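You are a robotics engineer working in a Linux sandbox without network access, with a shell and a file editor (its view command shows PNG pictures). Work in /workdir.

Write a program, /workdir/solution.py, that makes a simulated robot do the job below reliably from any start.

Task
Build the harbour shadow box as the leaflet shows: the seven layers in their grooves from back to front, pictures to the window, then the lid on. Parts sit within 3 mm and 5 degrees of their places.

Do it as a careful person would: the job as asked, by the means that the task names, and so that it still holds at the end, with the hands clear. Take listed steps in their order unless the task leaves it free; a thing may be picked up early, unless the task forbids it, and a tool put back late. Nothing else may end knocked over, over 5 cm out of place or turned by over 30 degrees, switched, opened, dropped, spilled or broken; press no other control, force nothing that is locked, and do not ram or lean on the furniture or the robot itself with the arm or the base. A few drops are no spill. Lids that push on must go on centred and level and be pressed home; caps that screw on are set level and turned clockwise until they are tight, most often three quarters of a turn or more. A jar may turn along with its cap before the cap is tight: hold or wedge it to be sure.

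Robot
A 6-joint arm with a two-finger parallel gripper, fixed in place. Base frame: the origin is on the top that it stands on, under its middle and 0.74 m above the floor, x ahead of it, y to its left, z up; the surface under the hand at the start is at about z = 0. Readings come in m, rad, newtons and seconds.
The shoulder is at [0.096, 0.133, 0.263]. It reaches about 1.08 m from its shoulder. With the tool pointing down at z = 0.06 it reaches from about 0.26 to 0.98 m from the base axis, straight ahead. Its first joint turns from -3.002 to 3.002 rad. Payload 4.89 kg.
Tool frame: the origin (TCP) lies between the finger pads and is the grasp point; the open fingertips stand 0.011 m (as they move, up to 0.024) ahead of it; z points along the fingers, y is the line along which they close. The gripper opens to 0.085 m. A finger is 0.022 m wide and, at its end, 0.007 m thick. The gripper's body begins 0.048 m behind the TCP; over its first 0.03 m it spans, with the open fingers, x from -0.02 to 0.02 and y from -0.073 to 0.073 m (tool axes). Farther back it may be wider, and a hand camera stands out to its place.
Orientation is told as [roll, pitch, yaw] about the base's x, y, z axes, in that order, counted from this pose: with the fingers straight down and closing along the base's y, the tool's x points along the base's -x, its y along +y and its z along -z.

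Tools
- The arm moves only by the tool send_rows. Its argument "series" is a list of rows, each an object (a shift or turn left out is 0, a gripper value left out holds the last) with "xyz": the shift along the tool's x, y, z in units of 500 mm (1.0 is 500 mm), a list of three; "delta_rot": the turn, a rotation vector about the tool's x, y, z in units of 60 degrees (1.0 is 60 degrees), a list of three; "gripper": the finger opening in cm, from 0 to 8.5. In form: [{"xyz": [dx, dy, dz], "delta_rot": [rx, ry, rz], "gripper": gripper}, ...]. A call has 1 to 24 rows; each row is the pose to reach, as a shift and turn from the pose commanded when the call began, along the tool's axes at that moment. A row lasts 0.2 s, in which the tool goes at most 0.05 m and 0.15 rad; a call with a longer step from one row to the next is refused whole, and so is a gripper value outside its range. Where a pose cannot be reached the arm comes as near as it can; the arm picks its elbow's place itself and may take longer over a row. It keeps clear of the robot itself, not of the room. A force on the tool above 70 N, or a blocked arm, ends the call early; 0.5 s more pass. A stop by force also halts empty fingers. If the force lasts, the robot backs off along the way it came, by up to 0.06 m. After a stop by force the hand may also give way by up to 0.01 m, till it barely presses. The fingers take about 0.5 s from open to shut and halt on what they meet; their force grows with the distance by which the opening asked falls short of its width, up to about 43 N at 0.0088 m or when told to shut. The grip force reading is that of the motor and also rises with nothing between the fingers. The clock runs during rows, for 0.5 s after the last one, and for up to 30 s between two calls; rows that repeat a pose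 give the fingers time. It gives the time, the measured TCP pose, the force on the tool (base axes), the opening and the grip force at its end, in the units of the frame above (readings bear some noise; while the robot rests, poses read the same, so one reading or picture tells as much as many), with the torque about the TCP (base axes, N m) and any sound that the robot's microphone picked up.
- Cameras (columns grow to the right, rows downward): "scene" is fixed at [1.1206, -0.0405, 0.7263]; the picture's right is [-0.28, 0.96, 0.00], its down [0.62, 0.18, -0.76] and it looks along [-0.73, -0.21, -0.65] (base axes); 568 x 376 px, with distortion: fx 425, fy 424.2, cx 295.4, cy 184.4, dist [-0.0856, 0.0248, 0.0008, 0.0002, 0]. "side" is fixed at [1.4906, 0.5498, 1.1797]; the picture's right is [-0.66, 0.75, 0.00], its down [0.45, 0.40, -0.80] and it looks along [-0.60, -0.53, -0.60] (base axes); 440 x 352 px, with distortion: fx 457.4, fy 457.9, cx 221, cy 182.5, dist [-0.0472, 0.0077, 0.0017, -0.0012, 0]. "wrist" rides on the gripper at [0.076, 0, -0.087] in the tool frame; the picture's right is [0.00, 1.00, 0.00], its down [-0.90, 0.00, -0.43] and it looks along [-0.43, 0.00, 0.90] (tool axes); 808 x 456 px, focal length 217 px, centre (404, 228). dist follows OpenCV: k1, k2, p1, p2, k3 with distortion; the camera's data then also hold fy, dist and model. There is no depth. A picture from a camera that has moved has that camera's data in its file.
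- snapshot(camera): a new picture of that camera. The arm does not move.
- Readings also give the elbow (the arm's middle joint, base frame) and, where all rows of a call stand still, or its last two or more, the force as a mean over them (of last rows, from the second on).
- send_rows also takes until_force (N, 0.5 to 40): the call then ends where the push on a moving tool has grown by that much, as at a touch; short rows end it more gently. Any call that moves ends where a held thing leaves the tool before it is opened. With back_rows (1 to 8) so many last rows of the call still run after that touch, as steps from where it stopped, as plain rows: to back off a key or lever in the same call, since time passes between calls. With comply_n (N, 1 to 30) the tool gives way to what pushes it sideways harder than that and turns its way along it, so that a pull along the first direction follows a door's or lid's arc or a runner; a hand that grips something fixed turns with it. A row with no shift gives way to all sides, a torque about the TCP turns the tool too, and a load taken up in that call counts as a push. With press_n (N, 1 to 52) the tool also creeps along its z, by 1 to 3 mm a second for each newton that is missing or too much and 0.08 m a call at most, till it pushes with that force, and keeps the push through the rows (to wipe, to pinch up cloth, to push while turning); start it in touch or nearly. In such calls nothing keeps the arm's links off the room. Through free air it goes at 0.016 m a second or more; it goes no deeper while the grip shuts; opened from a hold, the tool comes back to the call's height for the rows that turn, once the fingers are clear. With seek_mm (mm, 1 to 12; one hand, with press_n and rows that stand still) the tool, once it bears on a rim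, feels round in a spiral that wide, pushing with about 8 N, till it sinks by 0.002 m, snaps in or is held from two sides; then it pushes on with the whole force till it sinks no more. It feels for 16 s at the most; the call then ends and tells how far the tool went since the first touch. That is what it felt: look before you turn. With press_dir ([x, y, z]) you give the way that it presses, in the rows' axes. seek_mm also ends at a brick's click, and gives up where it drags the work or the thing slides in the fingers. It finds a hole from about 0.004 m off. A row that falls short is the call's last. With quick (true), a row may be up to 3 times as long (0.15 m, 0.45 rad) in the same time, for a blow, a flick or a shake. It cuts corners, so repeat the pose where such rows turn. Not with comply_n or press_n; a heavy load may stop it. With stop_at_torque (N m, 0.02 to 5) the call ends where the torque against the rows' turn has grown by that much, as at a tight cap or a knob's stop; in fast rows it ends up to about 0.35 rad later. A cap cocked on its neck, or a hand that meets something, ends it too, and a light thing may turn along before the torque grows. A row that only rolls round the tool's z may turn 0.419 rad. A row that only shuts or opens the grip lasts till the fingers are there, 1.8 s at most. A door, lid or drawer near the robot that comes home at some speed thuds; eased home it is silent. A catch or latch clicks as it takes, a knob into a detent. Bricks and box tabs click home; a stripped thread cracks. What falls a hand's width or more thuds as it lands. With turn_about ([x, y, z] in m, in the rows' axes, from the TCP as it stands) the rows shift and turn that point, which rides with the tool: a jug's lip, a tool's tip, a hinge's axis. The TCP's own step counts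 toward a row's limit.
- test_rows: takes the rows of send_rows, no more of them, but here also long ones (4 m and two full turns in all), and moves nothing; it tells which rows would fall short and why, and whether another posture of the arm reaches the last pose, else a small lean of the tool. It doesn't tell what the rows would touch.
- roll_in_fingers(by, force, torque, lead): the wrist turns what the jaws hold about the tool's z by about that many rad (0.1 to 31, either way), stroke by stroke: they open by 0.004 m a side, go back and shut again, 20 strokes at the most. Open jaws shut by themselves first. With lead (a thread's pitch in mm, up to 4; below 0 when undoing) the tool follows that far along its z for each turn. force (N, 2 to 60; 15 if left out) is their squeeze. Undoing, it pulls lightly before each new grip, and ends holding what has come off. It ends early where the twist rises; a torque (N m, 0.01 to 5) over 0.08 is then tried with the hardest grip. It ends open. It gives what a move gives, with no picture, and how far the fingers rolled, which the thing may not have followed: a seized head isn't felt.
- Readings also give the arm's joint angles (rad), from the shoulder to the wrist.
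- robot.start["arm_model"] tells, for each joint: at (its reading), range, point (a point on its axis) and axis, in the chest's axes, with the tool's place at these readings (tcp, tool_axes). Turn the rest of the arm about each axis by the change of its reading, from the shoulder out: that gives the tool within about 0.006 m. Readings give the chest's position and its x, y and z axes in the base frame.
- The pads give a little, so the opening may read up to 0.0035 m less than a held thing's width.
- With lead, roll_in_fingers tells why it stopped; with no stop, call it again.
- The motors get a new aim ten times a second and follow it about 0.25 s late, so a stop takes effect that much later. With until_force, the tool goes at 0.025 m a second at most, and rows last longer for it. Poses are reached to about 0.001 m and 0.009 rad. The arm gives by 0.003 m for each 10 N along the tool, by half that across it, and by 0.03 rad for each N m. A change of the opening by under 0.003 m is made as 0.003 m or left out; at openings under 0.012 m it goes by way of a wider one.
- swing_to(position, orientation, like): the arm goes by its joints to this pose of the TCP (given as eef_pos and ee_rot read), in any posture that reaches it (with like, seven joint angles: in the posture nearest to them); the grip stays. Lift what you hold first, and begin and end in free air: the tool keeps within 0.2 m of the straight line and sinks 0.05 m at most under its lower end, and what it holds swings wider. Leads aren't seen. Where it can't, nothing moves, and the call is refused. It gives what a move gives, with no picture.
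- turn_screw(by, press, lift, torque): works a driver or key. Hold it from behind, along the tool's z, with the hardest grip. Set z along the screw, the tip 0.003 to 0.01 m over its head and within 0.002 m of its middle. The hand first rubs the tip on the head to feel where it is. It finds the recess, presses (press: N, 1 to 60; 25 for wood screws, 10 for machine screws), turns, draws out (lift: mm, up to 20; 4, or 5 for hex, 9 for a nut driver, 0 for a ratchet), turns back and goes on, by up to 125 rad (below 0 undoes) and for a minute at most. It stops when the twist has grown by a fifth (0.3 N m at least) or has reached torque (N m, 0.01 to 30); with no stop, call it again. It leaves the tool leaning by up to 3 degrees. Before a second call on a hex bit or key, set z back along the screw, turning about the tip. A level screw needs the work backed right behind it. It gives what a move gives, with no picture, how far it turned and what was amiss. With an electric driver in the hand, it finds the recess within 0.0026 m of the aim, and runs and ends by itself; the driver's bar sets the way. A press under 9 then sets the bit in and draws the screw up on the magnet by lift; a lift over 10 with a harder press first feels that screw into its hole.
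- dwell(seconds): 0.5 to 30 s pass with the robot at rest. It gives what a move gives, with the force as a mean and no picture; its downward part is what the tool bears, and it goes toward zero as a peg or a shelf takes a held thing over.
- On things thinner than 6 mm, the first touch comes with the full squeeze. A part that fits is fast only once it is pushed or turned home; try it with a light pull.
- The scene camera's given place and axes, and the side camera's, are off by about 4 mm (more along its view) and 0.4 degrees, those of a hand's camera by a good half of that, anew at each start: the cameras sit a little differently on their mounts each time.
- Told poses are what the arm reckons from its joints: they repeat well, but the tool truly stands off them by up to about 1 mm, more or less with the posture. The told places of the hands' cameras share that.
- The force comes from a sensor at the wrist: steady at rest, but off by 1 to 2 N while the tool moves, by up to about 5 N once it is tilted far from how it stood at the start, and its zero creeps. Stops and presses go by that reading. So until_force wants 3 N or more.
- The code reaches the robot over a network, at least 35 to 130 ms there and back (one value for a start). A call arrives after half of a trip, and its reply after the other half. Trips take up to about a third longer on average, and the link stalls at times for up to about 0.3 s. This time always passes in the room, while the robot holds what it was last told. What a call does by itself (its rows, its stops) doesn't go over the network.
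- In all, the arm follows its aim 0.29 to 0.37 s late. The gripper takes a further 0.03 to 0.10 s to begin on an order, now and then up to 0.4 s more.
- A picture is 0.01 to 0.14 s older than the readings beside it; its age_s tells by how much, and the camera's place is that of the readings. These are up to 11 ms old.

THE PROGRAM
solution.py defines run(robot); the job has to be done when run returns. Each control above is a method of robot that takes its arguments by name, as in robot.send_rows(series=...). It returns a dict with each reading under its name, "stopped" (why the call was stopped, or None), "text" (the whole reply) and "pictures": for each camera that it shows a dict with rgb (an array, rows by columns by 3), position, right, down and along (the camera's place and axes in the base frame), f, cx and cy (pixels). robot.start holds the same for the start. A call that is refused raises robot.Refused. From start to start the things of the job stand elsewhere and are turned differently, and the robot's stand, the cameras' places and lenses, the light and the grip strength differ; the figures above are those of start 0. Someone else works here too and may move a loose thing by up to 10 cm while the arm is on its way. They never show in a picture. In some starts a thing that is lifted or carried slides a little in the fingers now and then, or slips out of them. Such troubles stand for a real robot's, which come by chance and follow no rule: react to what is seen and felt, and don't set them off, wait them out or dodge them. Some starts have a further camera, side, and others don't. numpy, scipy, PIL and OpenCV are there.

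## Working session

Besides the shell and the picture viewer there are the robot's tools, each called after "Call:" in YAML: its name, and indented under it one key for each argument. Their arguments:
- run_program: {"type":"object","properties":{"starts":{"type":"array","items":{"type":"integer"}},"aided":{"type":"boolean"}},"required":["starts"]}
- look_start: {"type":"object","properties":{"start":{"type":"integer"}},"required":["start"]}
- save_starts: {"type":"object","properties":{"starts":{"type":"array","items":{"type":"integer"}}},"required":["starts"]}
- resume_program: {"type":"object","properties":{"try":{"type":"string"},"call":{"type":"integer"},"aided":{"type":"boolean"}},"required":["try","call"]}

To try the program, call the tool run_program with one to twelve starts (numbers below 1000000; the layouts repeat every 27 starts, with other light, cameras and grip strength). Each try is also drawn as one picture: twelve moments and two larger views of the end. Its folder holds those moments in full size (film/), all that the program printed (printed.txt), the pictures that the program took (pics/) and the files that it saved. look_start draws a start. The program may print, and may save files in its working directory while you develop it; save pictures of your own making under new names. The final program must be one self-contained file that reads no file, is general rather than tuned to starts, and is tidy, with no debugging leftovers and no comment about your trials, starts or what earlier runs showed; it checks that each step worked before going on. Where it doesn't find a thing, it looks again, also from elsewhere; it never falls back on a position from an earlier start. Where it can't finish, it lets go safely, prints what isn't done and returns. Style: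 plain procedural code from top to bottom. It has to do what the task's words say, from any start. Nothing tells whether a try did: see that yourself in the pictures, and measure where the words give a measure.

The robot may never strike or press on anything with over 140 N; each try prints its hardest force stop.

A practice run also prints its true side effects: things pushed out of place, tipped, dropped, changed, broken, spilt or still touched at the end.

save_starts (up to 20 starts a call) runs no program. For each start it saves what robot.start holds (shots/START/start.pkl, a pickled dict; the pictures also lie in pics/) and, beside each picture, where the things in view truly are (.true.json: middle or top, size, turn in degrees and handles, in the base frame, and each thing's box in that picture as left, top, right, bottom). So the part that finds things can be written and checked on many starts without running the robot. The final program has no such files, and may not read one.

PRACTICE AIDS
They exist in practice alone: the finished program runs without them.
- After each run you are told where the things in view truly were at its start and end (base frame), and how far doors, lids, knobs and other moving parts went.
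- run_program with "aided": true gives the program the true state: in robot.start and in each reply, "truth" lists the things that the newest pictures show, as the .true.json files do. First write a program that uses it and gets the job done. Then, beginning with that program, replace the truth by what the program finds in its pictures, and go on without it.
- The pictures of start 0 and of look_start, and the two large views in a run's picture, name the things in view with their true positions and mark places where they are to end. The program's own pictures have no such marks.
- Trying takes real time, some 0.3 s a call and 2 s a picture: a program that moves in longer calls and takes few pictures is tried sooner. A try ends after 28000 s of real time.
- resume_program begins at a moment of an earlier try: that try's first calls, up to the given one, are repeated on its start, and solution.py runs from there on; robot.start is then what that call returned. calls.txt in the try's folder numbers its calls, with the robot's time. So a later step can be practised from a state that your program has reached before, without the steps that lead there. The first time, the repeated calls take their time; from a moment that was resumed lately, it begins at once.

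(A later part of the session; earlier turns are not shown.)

View /workdir/v/a.png

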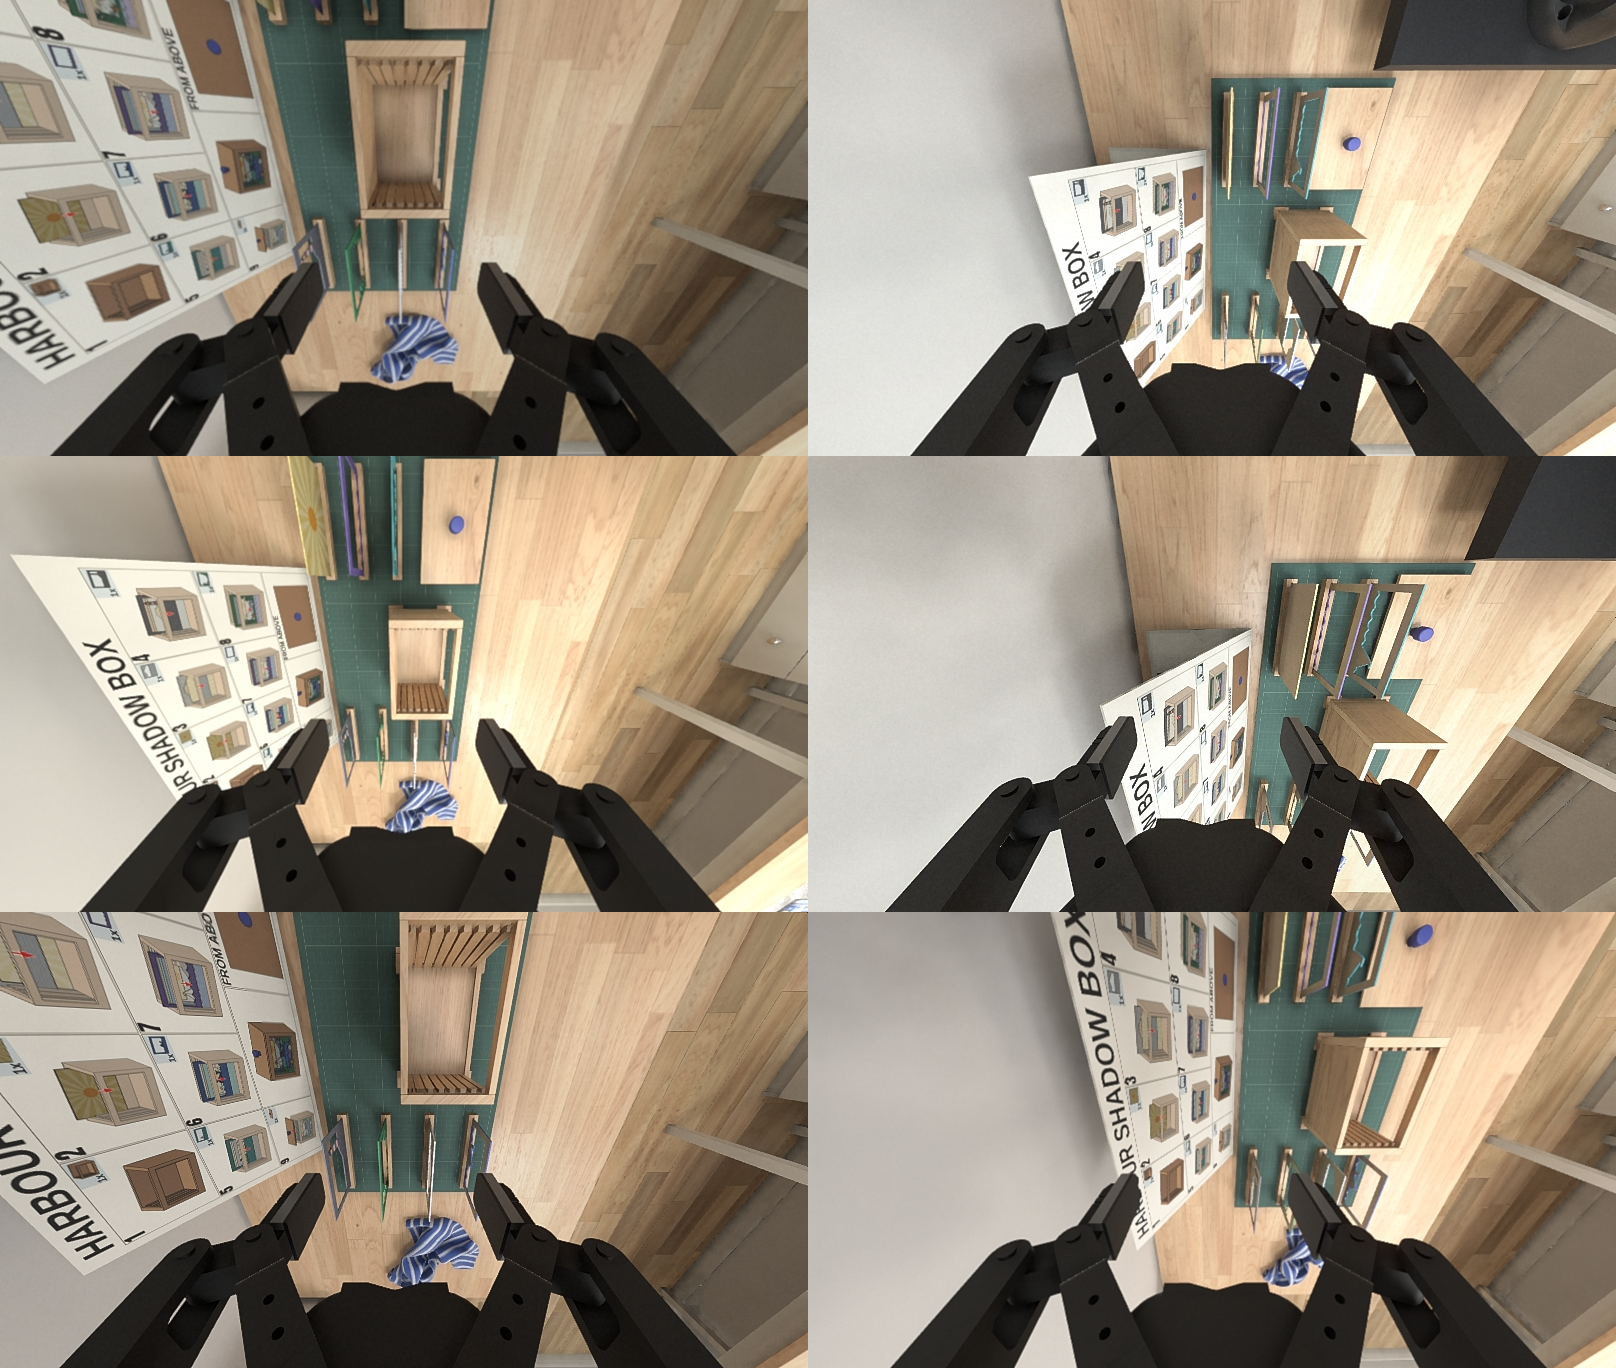

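View /workdir/v/b.png

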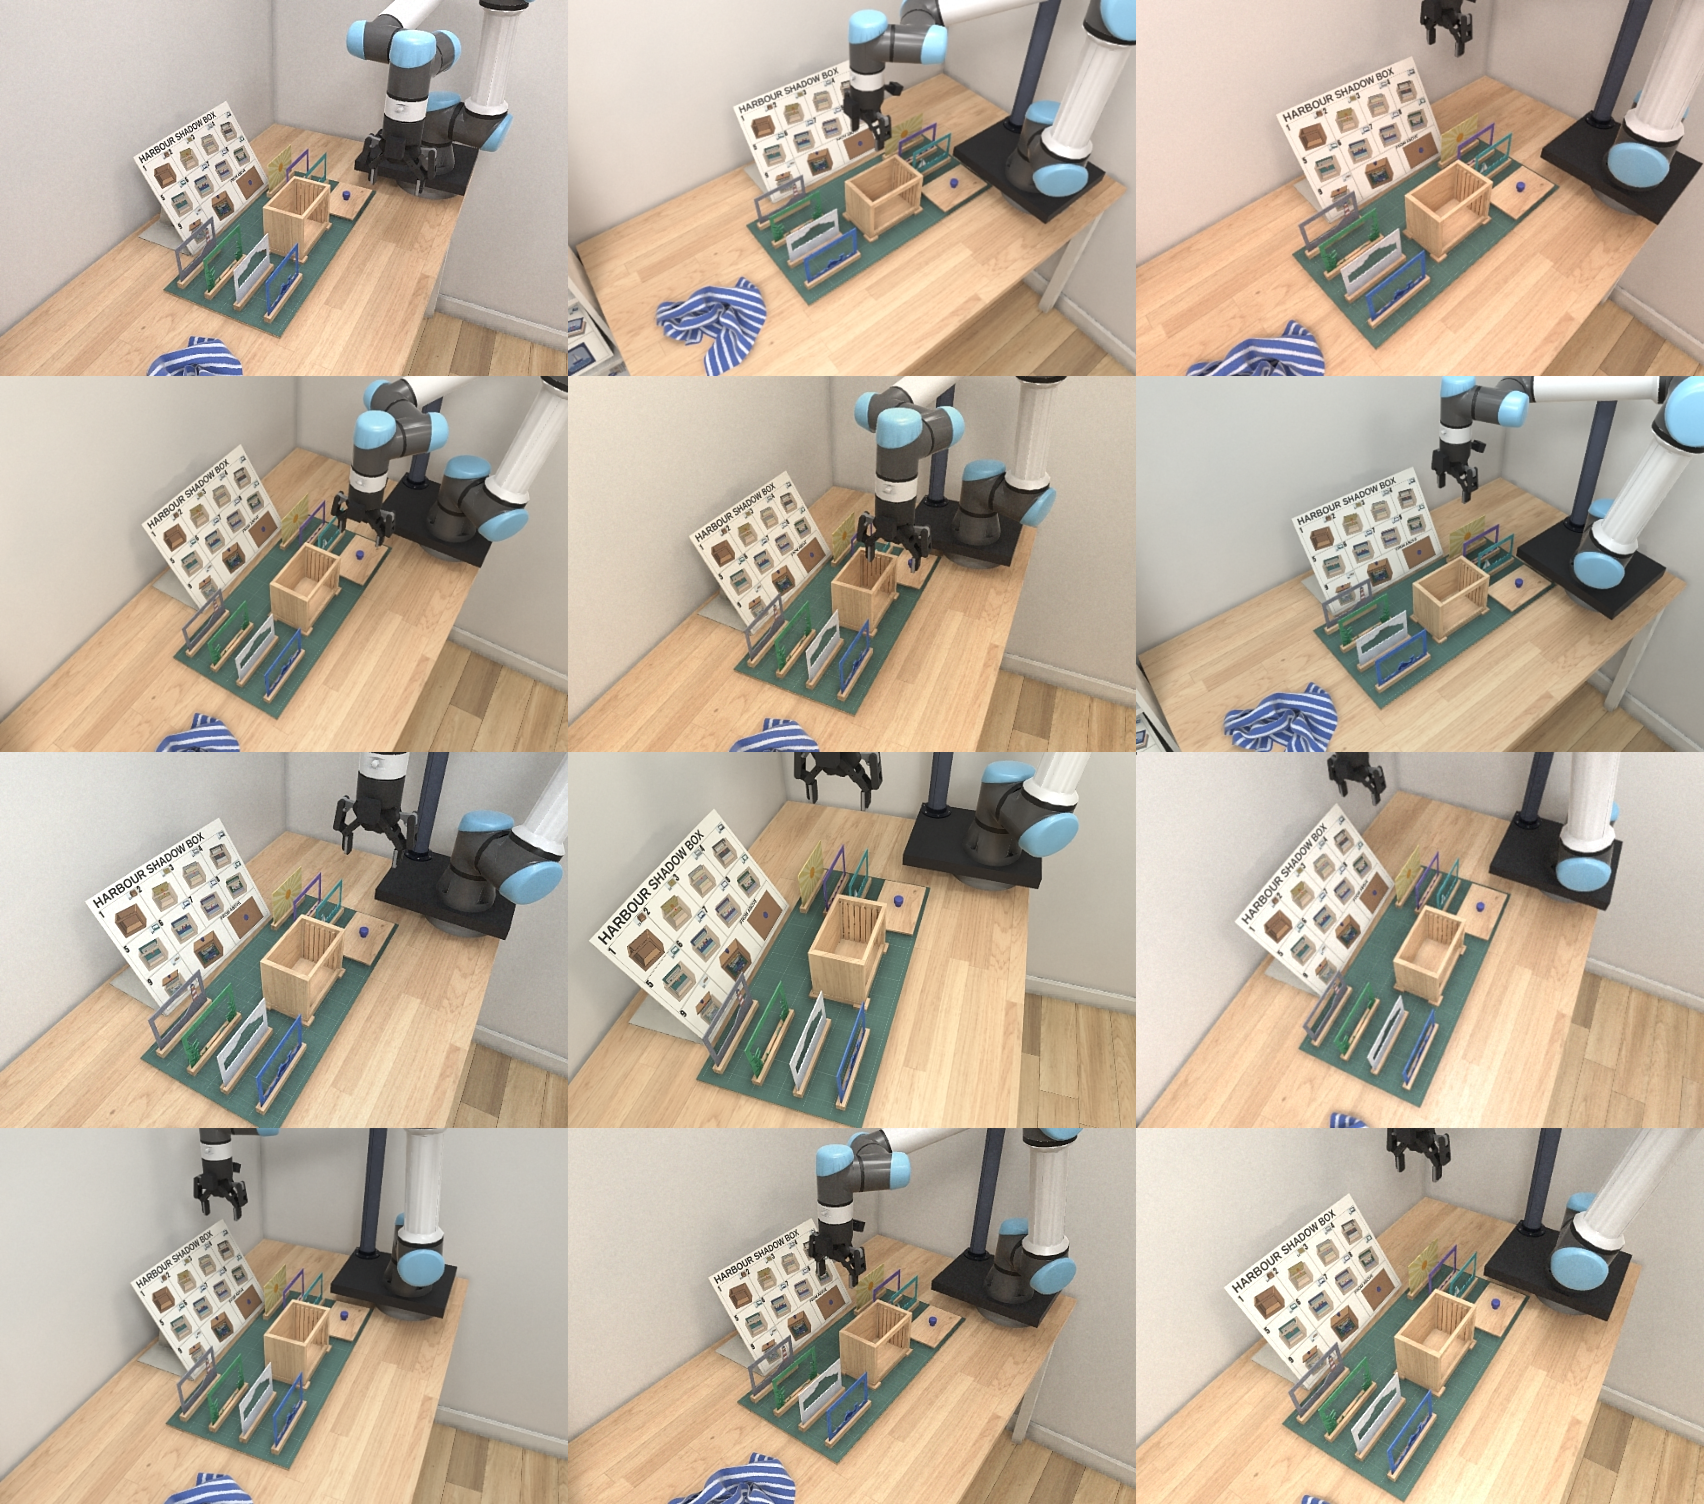

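```bash
cd /workdir; mkdir -p dev; cat > dev/lib.py <<'EOF'
import numpy as np, cv2, pickle, time
from scipy.spatial.transform import Rotation as Rot
DOWN = np.diag([-1.0, 1.0, -1.0])
def rpy(r=0,p=0,y=0):
    return Rot.from_euler('xyz',[r,p,y]).as_matrix() @ DOWN
class A: pass
def init(robot):
    A.robot=robot; A.last=robot.start
    A.p=np.array(robot.start['eef_pos'],float); A.R=rpy(*robot.start['ee_rot']); A.n=0
def meas():
    return np.array(A.last['eef_pos'],float), rpy(*A.last['ee_rot'])
def brief(tag=''):
    r=A.last
    print(tag,'t',r['time_s'],'p',r['eef_pos'],'r',r['ee_rot'],'F',r['ft_force'],'T',r['torque'],'w',r['gripper_width'],'g',r['grip_force'],'stop',r['stopped'])
def go(p=None,R=None,grip=None,step=0.04,turn=0.13,hold=0,**kw):
    p=A.p if p is None else np.array(p,float); R=A.R if R is None else R
    p0,R0=A.p.copy(),A.R.copy()
    rv=Rot.from_matrix(R0.T@R).as_rotvec()
    n=max(1,int(np.ceil(max(np.linalg.norm(p-p0)/step,np.linalg.norm(rv)/turn))))
    poses=[(p0+(p-p0)*k/n,R0@Rot.from_rotvec(rv*k/n).as_matrix()) for k in range(1,n+1)]+[(p,R)]*hold
    for i in range(0,len(poses),24):
        rows=[]
        for q,Q in poses[i:i+24]:
            row={'xyz':list(A.R.T@(q-A.p)/0.5),'delta_rot':list(Rot.from_matrix(A.R.T@Q).as_rotvec()/(np.pi/3))}
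            if grip is not None: row['gripper']=grip*100
            rows.append(row)
        A.last=A.robot.send_rows(series=rows,**kw)
        if A.last['stopped']:
            A.p,A.R=meas(); brief('STOP'); return A.last
        A.p,A.R=q,Q
    return A.last
def snap(name,cam='wrist'):
    r=A.robot.snapshot(camera=cam)
    pic=r['pictures'][cam]
    d=dict(pic); d['eef_pos']=A.last['eef_pos']; d['ee_rot']=A.last['ee_rot']; d['truth']=r.get('truth'); d['w']=A.last['gripper_width']
    pickle.dump(d,open(f'{name}.pkl','wb'))
    return pic
EOF
cat > dev/e1.py <<'EOF'
def run(robot):
    init(robot)
    T={t['name']:t for t in robot.start['truth']}
    print(T['shadow box case'])
    c=np.array(T['shadow box case']['centre'])
    r=go([c[0],c[1],0.39]); print(r['text']); print(r.keys(), r['pictures'].keys())
    r=robot.snapshot(camera='wrist'); print(r['text'], r.keys())
    go([c[0]+0.05,c[1],0.25]); brief(); snap('case_a')
    go([c[0]+0.0,c[1],0.19]); brief(); snap('case_b')
    go([c[0]+0.07,c[1],0.19]); brief(); snap('case_c')
    go([c[0]+0.05,c[1],0.23],rpy(0,0.44,0)); brief(); snap('case_d')
    go([c[0],c[1],0.3],rpy(0,0,-np.pi/2)); brief(); snap('leaf_a')
    go([c[0],c[1]-0.14,0.2],rpy(0,0,-np.pi/2)); brief(); snap('leaf_b')
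    go([c[0],c[1]-0.17,0.13],rpy(-0.5,0,0)@DOWN@rpy(0,0,-np.pi/2)); brief(); snap('leaf_c')
    go([c[0],c[1],0.3],rpy(0,0,-np.pi/2));
    go([c[0],c[1]+0.08,0.2],rpy(0,0,-np.pi/2)); brief(); snap('front_a')
    go([c[0]+0.225,c[1]+0.08,0.2],rpy(0,0,-np.pi/2)); brief(); snap('front_b')
    go([c[0]+0.225,c[1]-0.05,0.2],rpy(0,0,-np.pi/2)); brief(); snap('front_c')
    go([c[0]+0.225,c[1]-0.05,0.25],rpy(0,0,0)); brief(); snap('rack_a')
    go([c[0]-0.2,c[1]-0.1,0.25],rpy(0,0,0)); brief(); snap('rack_b')
    go([c[0]-0.2,c[1]+0.05,0.2],rpy(0,0,0)); brief(); snap('lid_a')
    print(A.last['text'])
EOF
cat dev/lib.py dev/e1.py > solution.py
```

```text
(no output)
```

Call:
run_program:
  starts: [0]
  aided: true

```text
start 0: the program ran to its end; ended at 34 s after 29 calls; force stops 0; side effects: none; picture: runs/003_start0/film.png
truly, at the start (base frame, m): sun layer middle [0.254, -0.426, 0.066], turned -180.0 degrees; cloud layer middle [0.704, -0.261, 0.066], turned -180.0 degrees; cliff layer middle [0.704, -0.421, 0.066], turned -180.0 degrees; boat layer middle [0.254, -0.301, 0.066], turned -180.0 degrees; whale layer middle [0.704, -0.181, 0.066], turned -180.0 degrees; surf layer middle [0.254, -0.364, 0.066], turned -180.0 degrees; kelp layer middle [0.704, -0.341, 0.066], turned -180.0 degrees; shadow box lid middle [0.254, -0.2, 0.027], turned -180.0 degrees; shadow box case middle [0.479, -0.255, 0.078], turned -180.0 degrees
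truly, at the end (base frame, m): sun layer middle [0.254, -0.426, 0.066], turned -180.0 degrees; cloud layer middle [0.704, -0.261, 0.066], turned -180.0 degrees; cliff layer middle [0.704, -0.421, 0.066], turned -180.0 degrees; boat layer middle [0.254, -0.301, 0.066], turned -180.0 degrees; whale layer middle [0.704, -0.181, 0.066], turned -180.0 degrees; surf layer middle [0.254, -0.364, 0.066], turned -180.0 degrees; kelp layer middle [0.704, -0.341, 0.066], turned -180.0 degrees; shadow box lid middle [0.254, -0.2, 0.027], turned -180.0 degrees; shadow box case middle [0.479, -0.255, 0.078], turned -180.0 degrees; shadow box project board middle [0.479, -0.295, 0.013], turned -180.0 degrees
094]
chest position: [0.0002, -0.0001, 0.263]
chest axes: [[1.0, -0.0001, 0.0], [0.0001, 1.0, 0.0], [0.0, 0.0, 1.0]]
dict_keys(['stopped', 'text', 'time_s', 'eef_pos', 'ee_rot', 'ft_force', 'torque', 'gripper_width', 'grip_force', 'joint angles', 'elbow', "joints allow a turn about the tool's z of", 'chest position', 'chest axes', 'truth', 'pictures']) dict_keys([])
taken dict_keys(['stopped', 'text', 'taken', 'truth', 'pictures'])
 t 3.7 p [0.5301, -0.255, 0.2497] r [0.0, 0.002, 0.0] F [0.0, 0.0, 0.2] T [0.0, -0.01, 0.02] w 0.0851 g 0.0 stop None
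 t 4.8 p [0.4795, -0.2558, 0.19] r [0.0, -0.004, 0.0] F [0.5, -0.1, 0.1] T [0.03, 0.07, 0.01] w 0.0851 g 0.1 stop None
 t 6.2 p [0.5499, -0.2553, 0.1901] r [0.0, 0.0, 0.0] F [-0.2, -0.3, 0.0] T [0.03, -0.03, 0.02] w 0.0851 g 0.1 stop None
 t 8.6 p [0.5286, -0.2546, 0.2299] r [-0.003, 0.438, -0.003] F [0.5, 0.6, 0.2] T [-0.04, 0.02, 0.06] w 0.0851 g 0.0 stop None
 t 11.9 p [0.4783, -0.2547, 0.2996] r [0.004, 0.006, -1.569] F [0.2, 0.2, -0.3] T [-0.02, 0.01, 0.0] w 0.0851 g 0.0 stop None
 t 14.6 p [0.4791, -0.3948, 0.2004] r [0.002, 0.005, -1.567] F [-0.1, 0.2, 0.1] T [-0.03, -0.01, 0.01] w 0.0851 g 0.1 stop None
 t 16.2 p [0.4789, -0.4244, 0.1303] r [-0.002, -0.498, -1.567] F [-0.6, 0.2, 0.8] T [0.04, -0.09, 0.09] w 0.0851 g 0.1 stop None
 t 20.7 p [0.4792, -0.175, 0.1996] r [-0.003, -0.004, -1.571] F [-0.1, -0.2, 0.4] T [0.03, -0.03, 0.03] w 0.0851 g 0.0 stop None
 t 22.6 p [0.7043, -0.1759, 0.1999] r [-0.005, -0.002, -1.571] F [-0.5, 0.3, -0.1] T [-0.04, -0.08, 0.01] w 0.0851 g 0.0 stop None
 t 25.1 p [0.7044, -0.3045, 0.1997] r [-0.002, -0.003, -1.569] F [0.0, 0.0, 0.5] T [-0.01, 0.0, 0.02] w 0.0851 g 0.1 stop None
 t 28.5 p [0.7043, -0.3045, 0.2503] r [0.0, 0.0, -0.002] F [0.0, -0.2, -0.3] T [0.02, -0.01, 0.0] w 0.0851 g 0.1 stop None
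 t 32.3 p [0.2798, -0.3549, 0.2497] r [0.0, 0.0, -0.003] F [0.4, -0.3, 0.1] T [0.05, 0.06, 0.01] w 0.0851 g 0.0 stop None
 t 33.9 p [0.2795, -0.2048, 0.1997] r [-0.004, 0.0, -0.004] F [-0.1, 0.2, 0.2] T [-0.01, -0.03, 0.01] w 0.0851 g 0.0 stop None
time_s: 33.9
eef_pos: [0.2795, -0.2048, 0.1997]
ee_rot: [-0.004, 0.0, -0.004]
ft_force: [-0.1, 0.2, 0.2]
torque: [-0.01, -0.03, 0.01]
gripper_width: 0.0851
grip_force: 0.0
joint angles: [-1.211, -0.384, 0.0, 2.538, 2.157, 1.573, -1.21]
elbow: [0.0109, 0.1519, 0.6571]
joints allow a turn about the tool's z of: [4.189, -1.745]
chest position: [0.0002, -0.0001, 0.263]
chest axes: [[1.0, 0.0001, 0.0], [-0.0001, 1.0, 0.0], [0.0, 0.0, 1.0]]
```

```bash
cd /workdir; ls runs/003_start0 runs/003_start0/pics | head -70; head -c 1200 runs/003_start0/printed.txt; python3 -c "
import cv2,numpy as np,pickle
def L(n): return pickle.load(open(f'runs/003_start0/{n}.pkl','rb'))['rgb'][:,:,::-1]
cv2.imwrite('v/a.png',np.vstack([np.hstack([L('case_a'),L('case_b')]),np.hstack([L('case_c'),L('case_d')])]))
cv2.imwrite('v/b.png',np.vstack([np.hstack([L('leaf_a'),L('leaf_b')]),np.hstack([L('leaf_c'),L('front_a')])]))
cv2.imwrite('v/c.png',np.vstack([np.hstack([L('front_b'),L('front_c')]),np.hstack([L('rack_a'),L('rack_b')])]))
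"
```

```text
runs/003_start0:
calls.txt
case_a.pkl
case_b.pkl
case_c.pkl
case_d.pkl
film
film.png
front_a.pkl
front_b.pkl
front_c.pkl
leaf_a.pkl
leaf_b.pkl
leaf_c.pkl
lid_a.pkl
pics
printed.txt
rack_a.pkl
rack_b.pkl
solution.py

runs/003_start0/pics:
000_scene.json
000_scene.png
000_side.json
000_side.png
000_wrist.json
000_wrist.png
002_wrist.json
002_wrist.png
004_wrist.json
004_wrist.png
006_wrist.json
006_wrist.png
009_wrist.json
009_wrist.png
011_wrist.json
011_wrist.png
014_wrist.json
014_wrist.png
016_wrist.json
016_wrist.png
018_wrist.json
018_wrist.png
022_wrist.json
022_wrist.png
024_wrist.json
024_wrist.png
027_wrist.json
027_wrist.png
029_wrist.json
029_wrist.png
032_wrist.json
032_wrist.png
034_wrist.json
034_wrist.png
{'name': 'shadow box case', 'centre': [0.479, -0.255, 0.078], 'size': [0.177, 0.111, 0.138], 'yaw': -180.0, 'tilt': 0, 'foot_top_z': [0.009, 0.147]}
time_s: 2.1
eef_pos: [0.4795, -0.2555, 0.3902]
ee_rot: [0.003, -0.004, 0.0]
ft_force: [0.2, 0.4, -0.1]
torque: [-0.05, 0.04, 0.0]
gripper_width: 0.0851
grip_force: 0.1
joint angles: [-0.826, -0.037, 0.0, 1.751, 1.712, 1.567, -0.826]
elbow: [0.0538, 0.0162, 0.688]
joints allow a turn about the tool's z of: [3.84, -2.094]
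chest position: [0.0002, -0.0001, 0.263]
chest axes: [[1.0, -0.0001, 0.0], [0.0001, 1.0, 0.0], [0.0, 0.0, 1.0]]
dict_keys(['stopped', 'text', 'time_s', 'eef_pos', 'ee_rot', 'ft_force', 'torque', 'gripper_width', 'grip_force', 'joint angles', 'elbow', "joints allow a turn about the tool's z of", 'chest position', 'chest axes', 'truth', 'pictures']) dict_keys([])
taken dict_keys(['stopped', 'text', 'taken', 'truth', 'pictures'])
 t 3.7 p [0.5301, -0.255, 0.2497] r [0.0, 0.002, 0.0] F [0.0, 0.0, 0.2] T [0.0, -0.01, 0.02] w 0.0851 g 0.0 stop None
 t 4.8 p [0.4795, -0.2558, 0.19] r [0.0, -0.004, 0.0] F [0.5, -0.1, 0.1] T [0.03, 0.07, 0.01] w 0.0851 g 0.1 stop None
 t 6.2 p [0.5499, -0.2553, 0.1901] r [0.0, 0.0, 0.0] F [-0.2,
```

View /workdir/v/a.png

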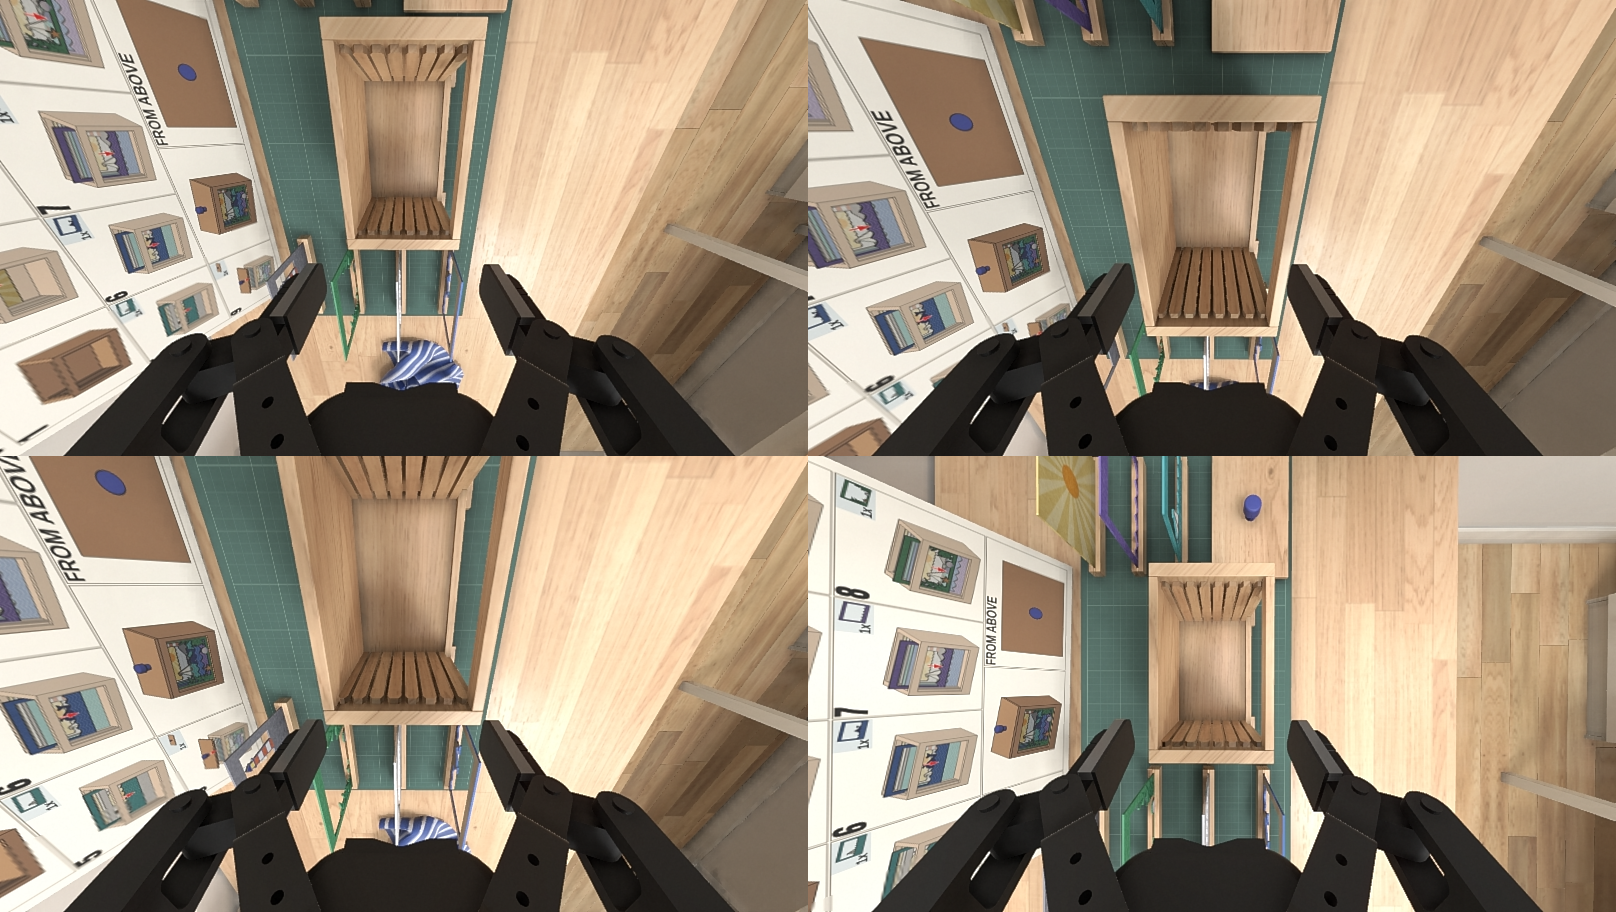

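View /workdir/v/b.png

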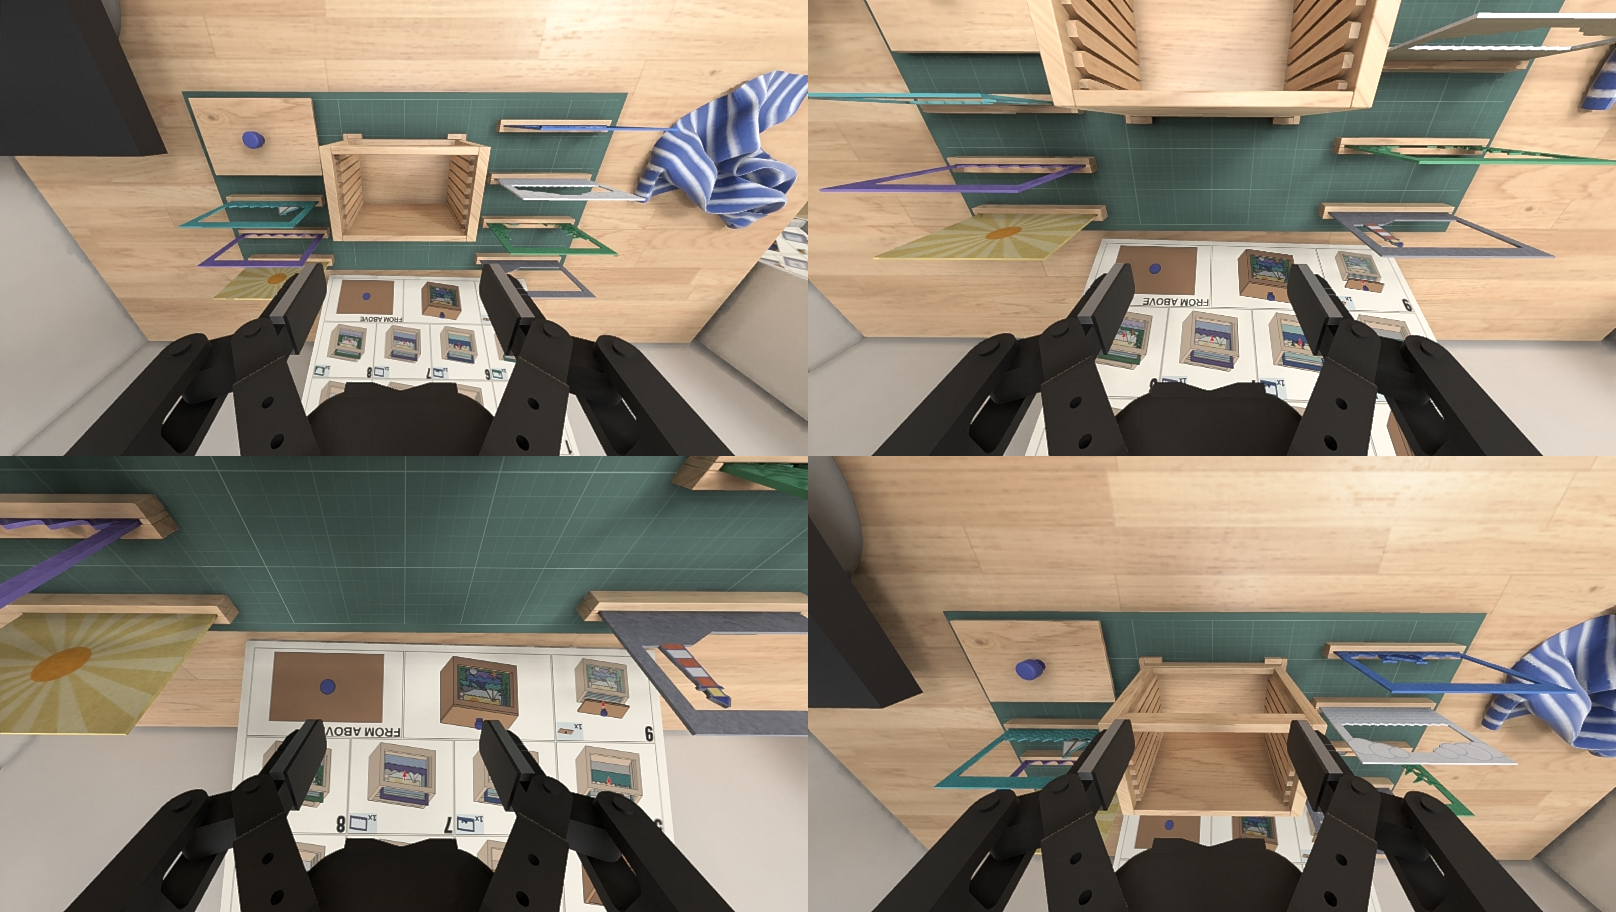

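View /workdir/v/c.png

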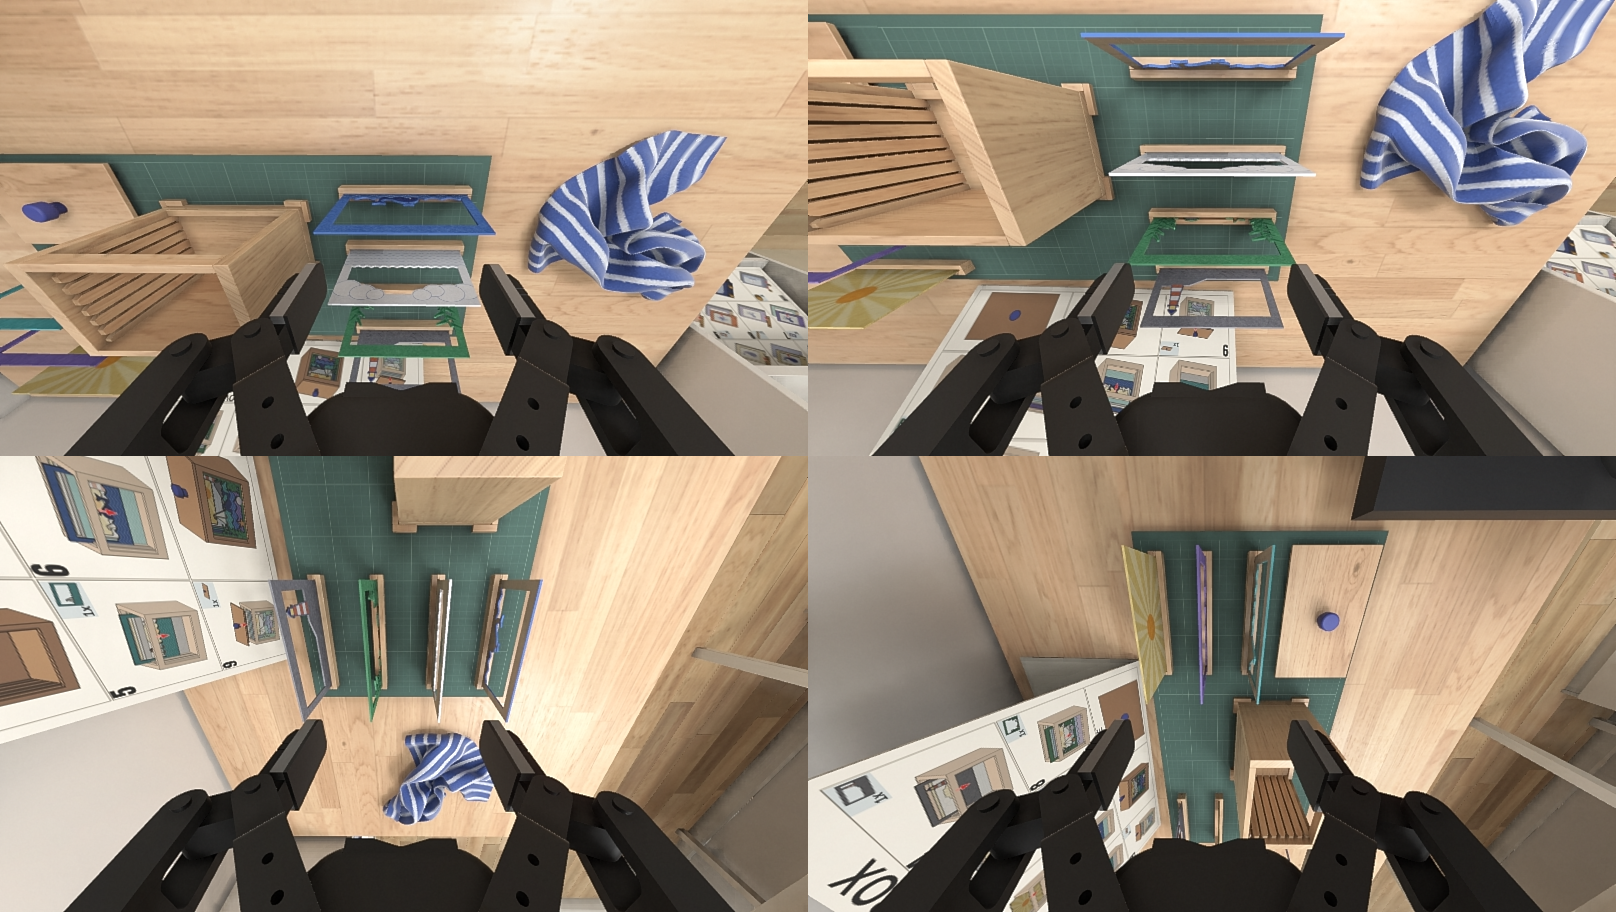

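```bash
cd /workdir; cat > dev/vis.py <<'EOF'
import numpy as np, cv2, pickle, json, glob
def proj(pic,P):
    P=np.asarray(P,float); d=P-np.asarray(pic['position'])
    z=d@np.asarray(pic['along']); x=d@np.asarray(pic['right'])/z; y=d@np.asarray(pic['down'])/z
    if 'dist' in pic:
        k1,k2,p1,p2,k3=pic['dist']; r2=x*x+y*y; g=1+k1*r2+k2*r2*r2+k3*r2**3
        x,y=x*g+2*p1*x*y+p2*(r2+2*x*x), y*g+p1*(r2+2*y*y)+2*p2*x*y
    return np.stack([pic['cx']+pic['f']*x,pic['cy']+pic.get('fy',pic['f'])*y],-1)
def rect(pic,o,u,v,nu,nv,interp=cv2.INTER_CUBIC):
    U,V=np.meshgrid(np.arange(nu),np.arange(nv))
    P=np.asarray(o)+U[...,None]*np.asarray(u)+V[...,None]*np.asarray(v)
    m=proj(pic,P).astype(np.float32)
    return cv2.remap(np.ascontiguousarray(pic['rgb'][:,:,::-1]),m[...,0],m[...,1],interp)
def start(s): return pickle.load(open(f'/workdir/shots/{s}/start.pkl','rb'))
def truth(s):
    T={}
    for f in glob.glob(f'/workdir/shots/{s}/pics/*.true.json'):
        for t in json.load(open(f))['things']: T[t['name']]=t
    return T
def L(run,n): return pickle.load(open(glob.glob(f'/workdir/runs/{run}_*/{n}.pkl')[0],'rb'))
def tile(ims,n):
    ims=list(ims)
    while len(ims)%n: ims.append(np.zeros_like(ims[0]))
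    return np.vstack([np.hstack(ims[i:i+n]) for i in range(0,len(ims),n)])
EOF
python3 -c "
import sys; sys.path.insert(0,'dev')
from vis import *
ims=[]
for s in [2,3,6,8,10,12,14,16,26]:
    T=truth(s); c=np.array(T['shadow box leaflet']['centre'])
    v=np.array([0,0.193-0.04,-0.265]); v/=np.linalg.norm(v); u=np.array([-1,0,0]); k=0.0008
    o=c-u*0.23-v*0.17+[0,0.0,0]
    ims.append(rect(start(s)['pictures']['wrist'],o,u*k,v*k,575,425))
cv2.imwrite('v/a.png',tile(ims,3))
"
```

```text
(no output)
```

View /workdir/v/a.png

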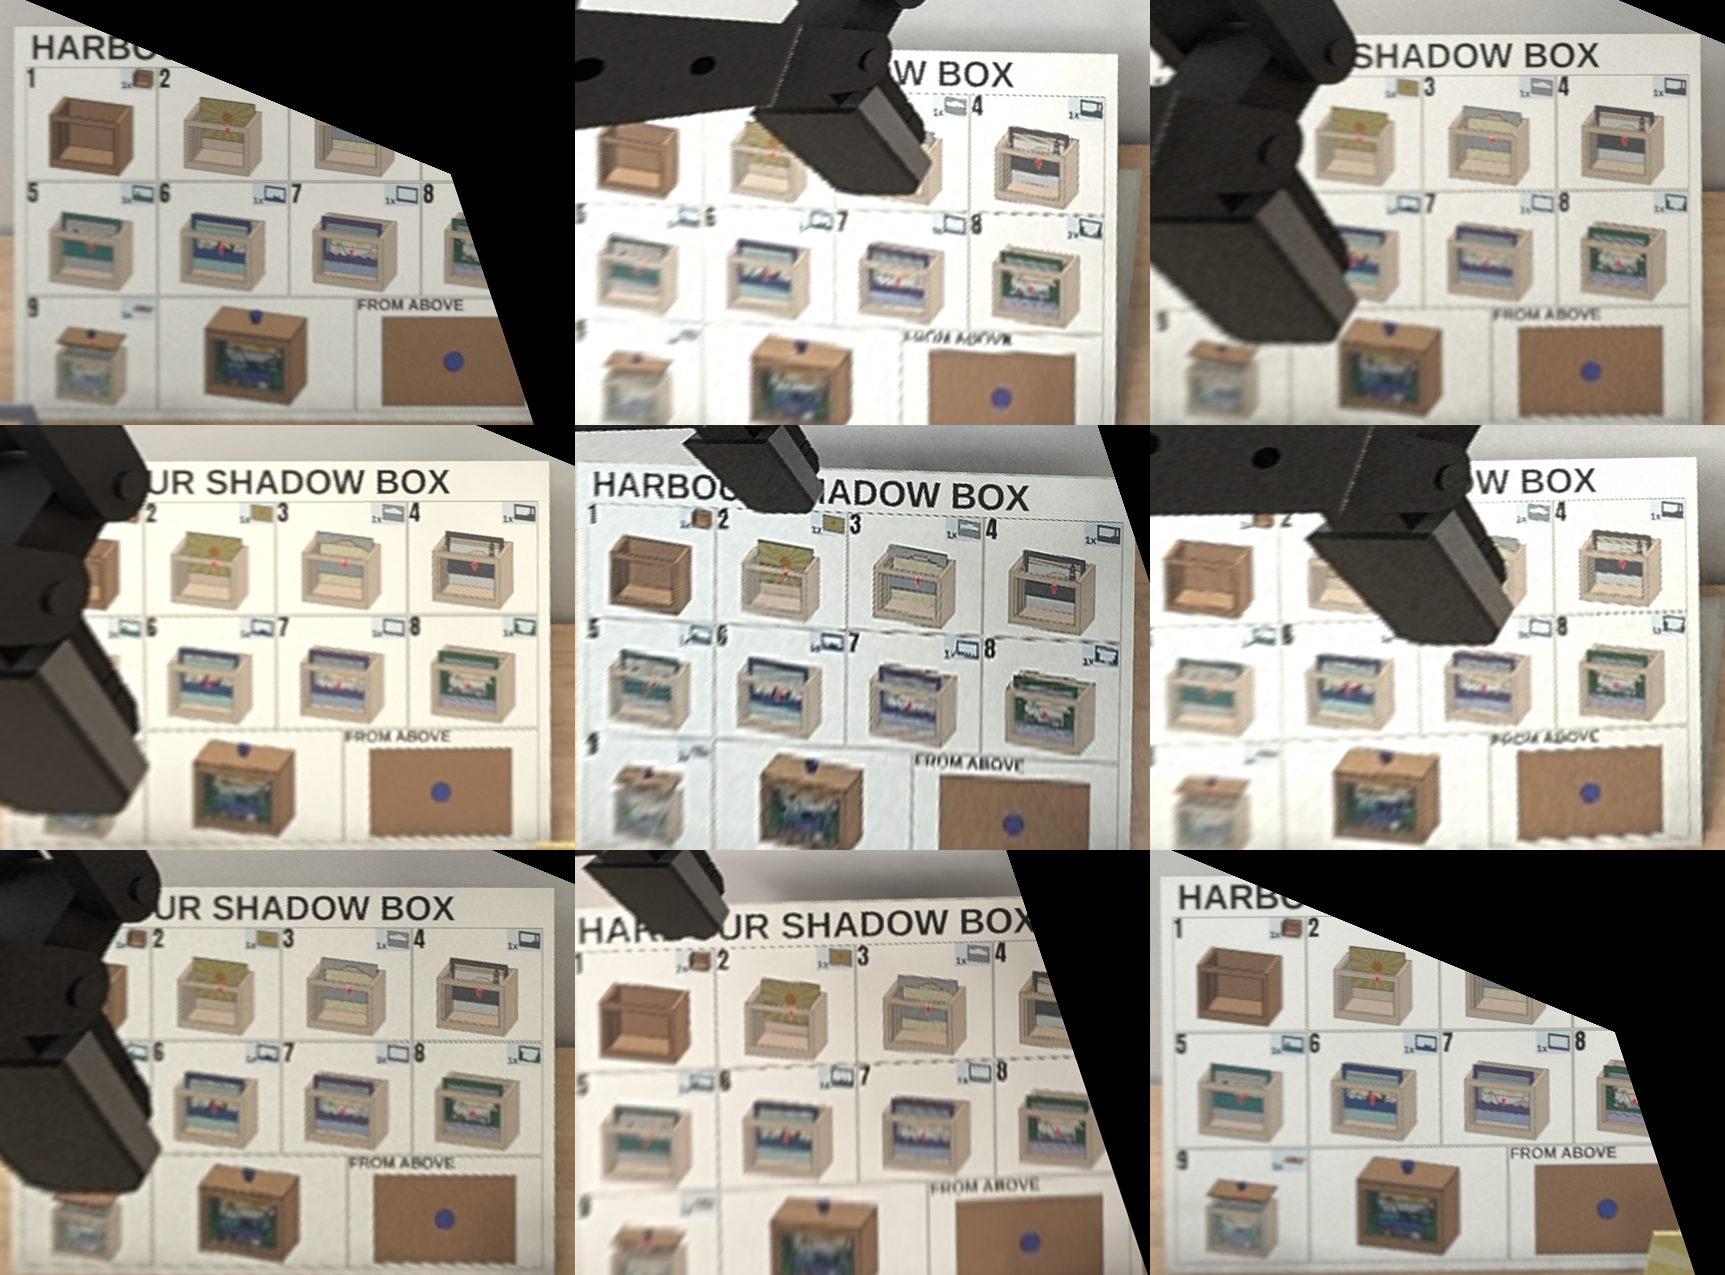

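```bash
cd /workdir; python3 -c "
import sys; sys.path.insert(0,'dev')
from vis import *
k=0.00025
ims=[]
for n in ['case_a','case_c','case_d']:
    p=L('003',n)
    im=rect(p,[0.479-0.1,-0.255-0.065,0.147],[0,k,0],[k,0,0],520,800)
    for i in range(0,520,40): cv2.line(im,(i+20,0),(i+20,8),(0,0,255))
    for i in range(0,800,40): cv2.line(im,(0,i),(8,i),(0,0,255))
    ims.append(im)
cv2.imwrite('v/a.png',tile(ims,3))
a=L('003','leaf_b')['rgb'][0:130,220:600,::-1]; b=L('003','case_b')['rgb'][215:345,210:590,::-1]
cv2.imwrite('v/b.png',cv2.resize(np.vstack([a,b]),None,fx=4,fy=4,interpolation=cv2.INTER_CUBIC))
"
```

```text
(no output)
```

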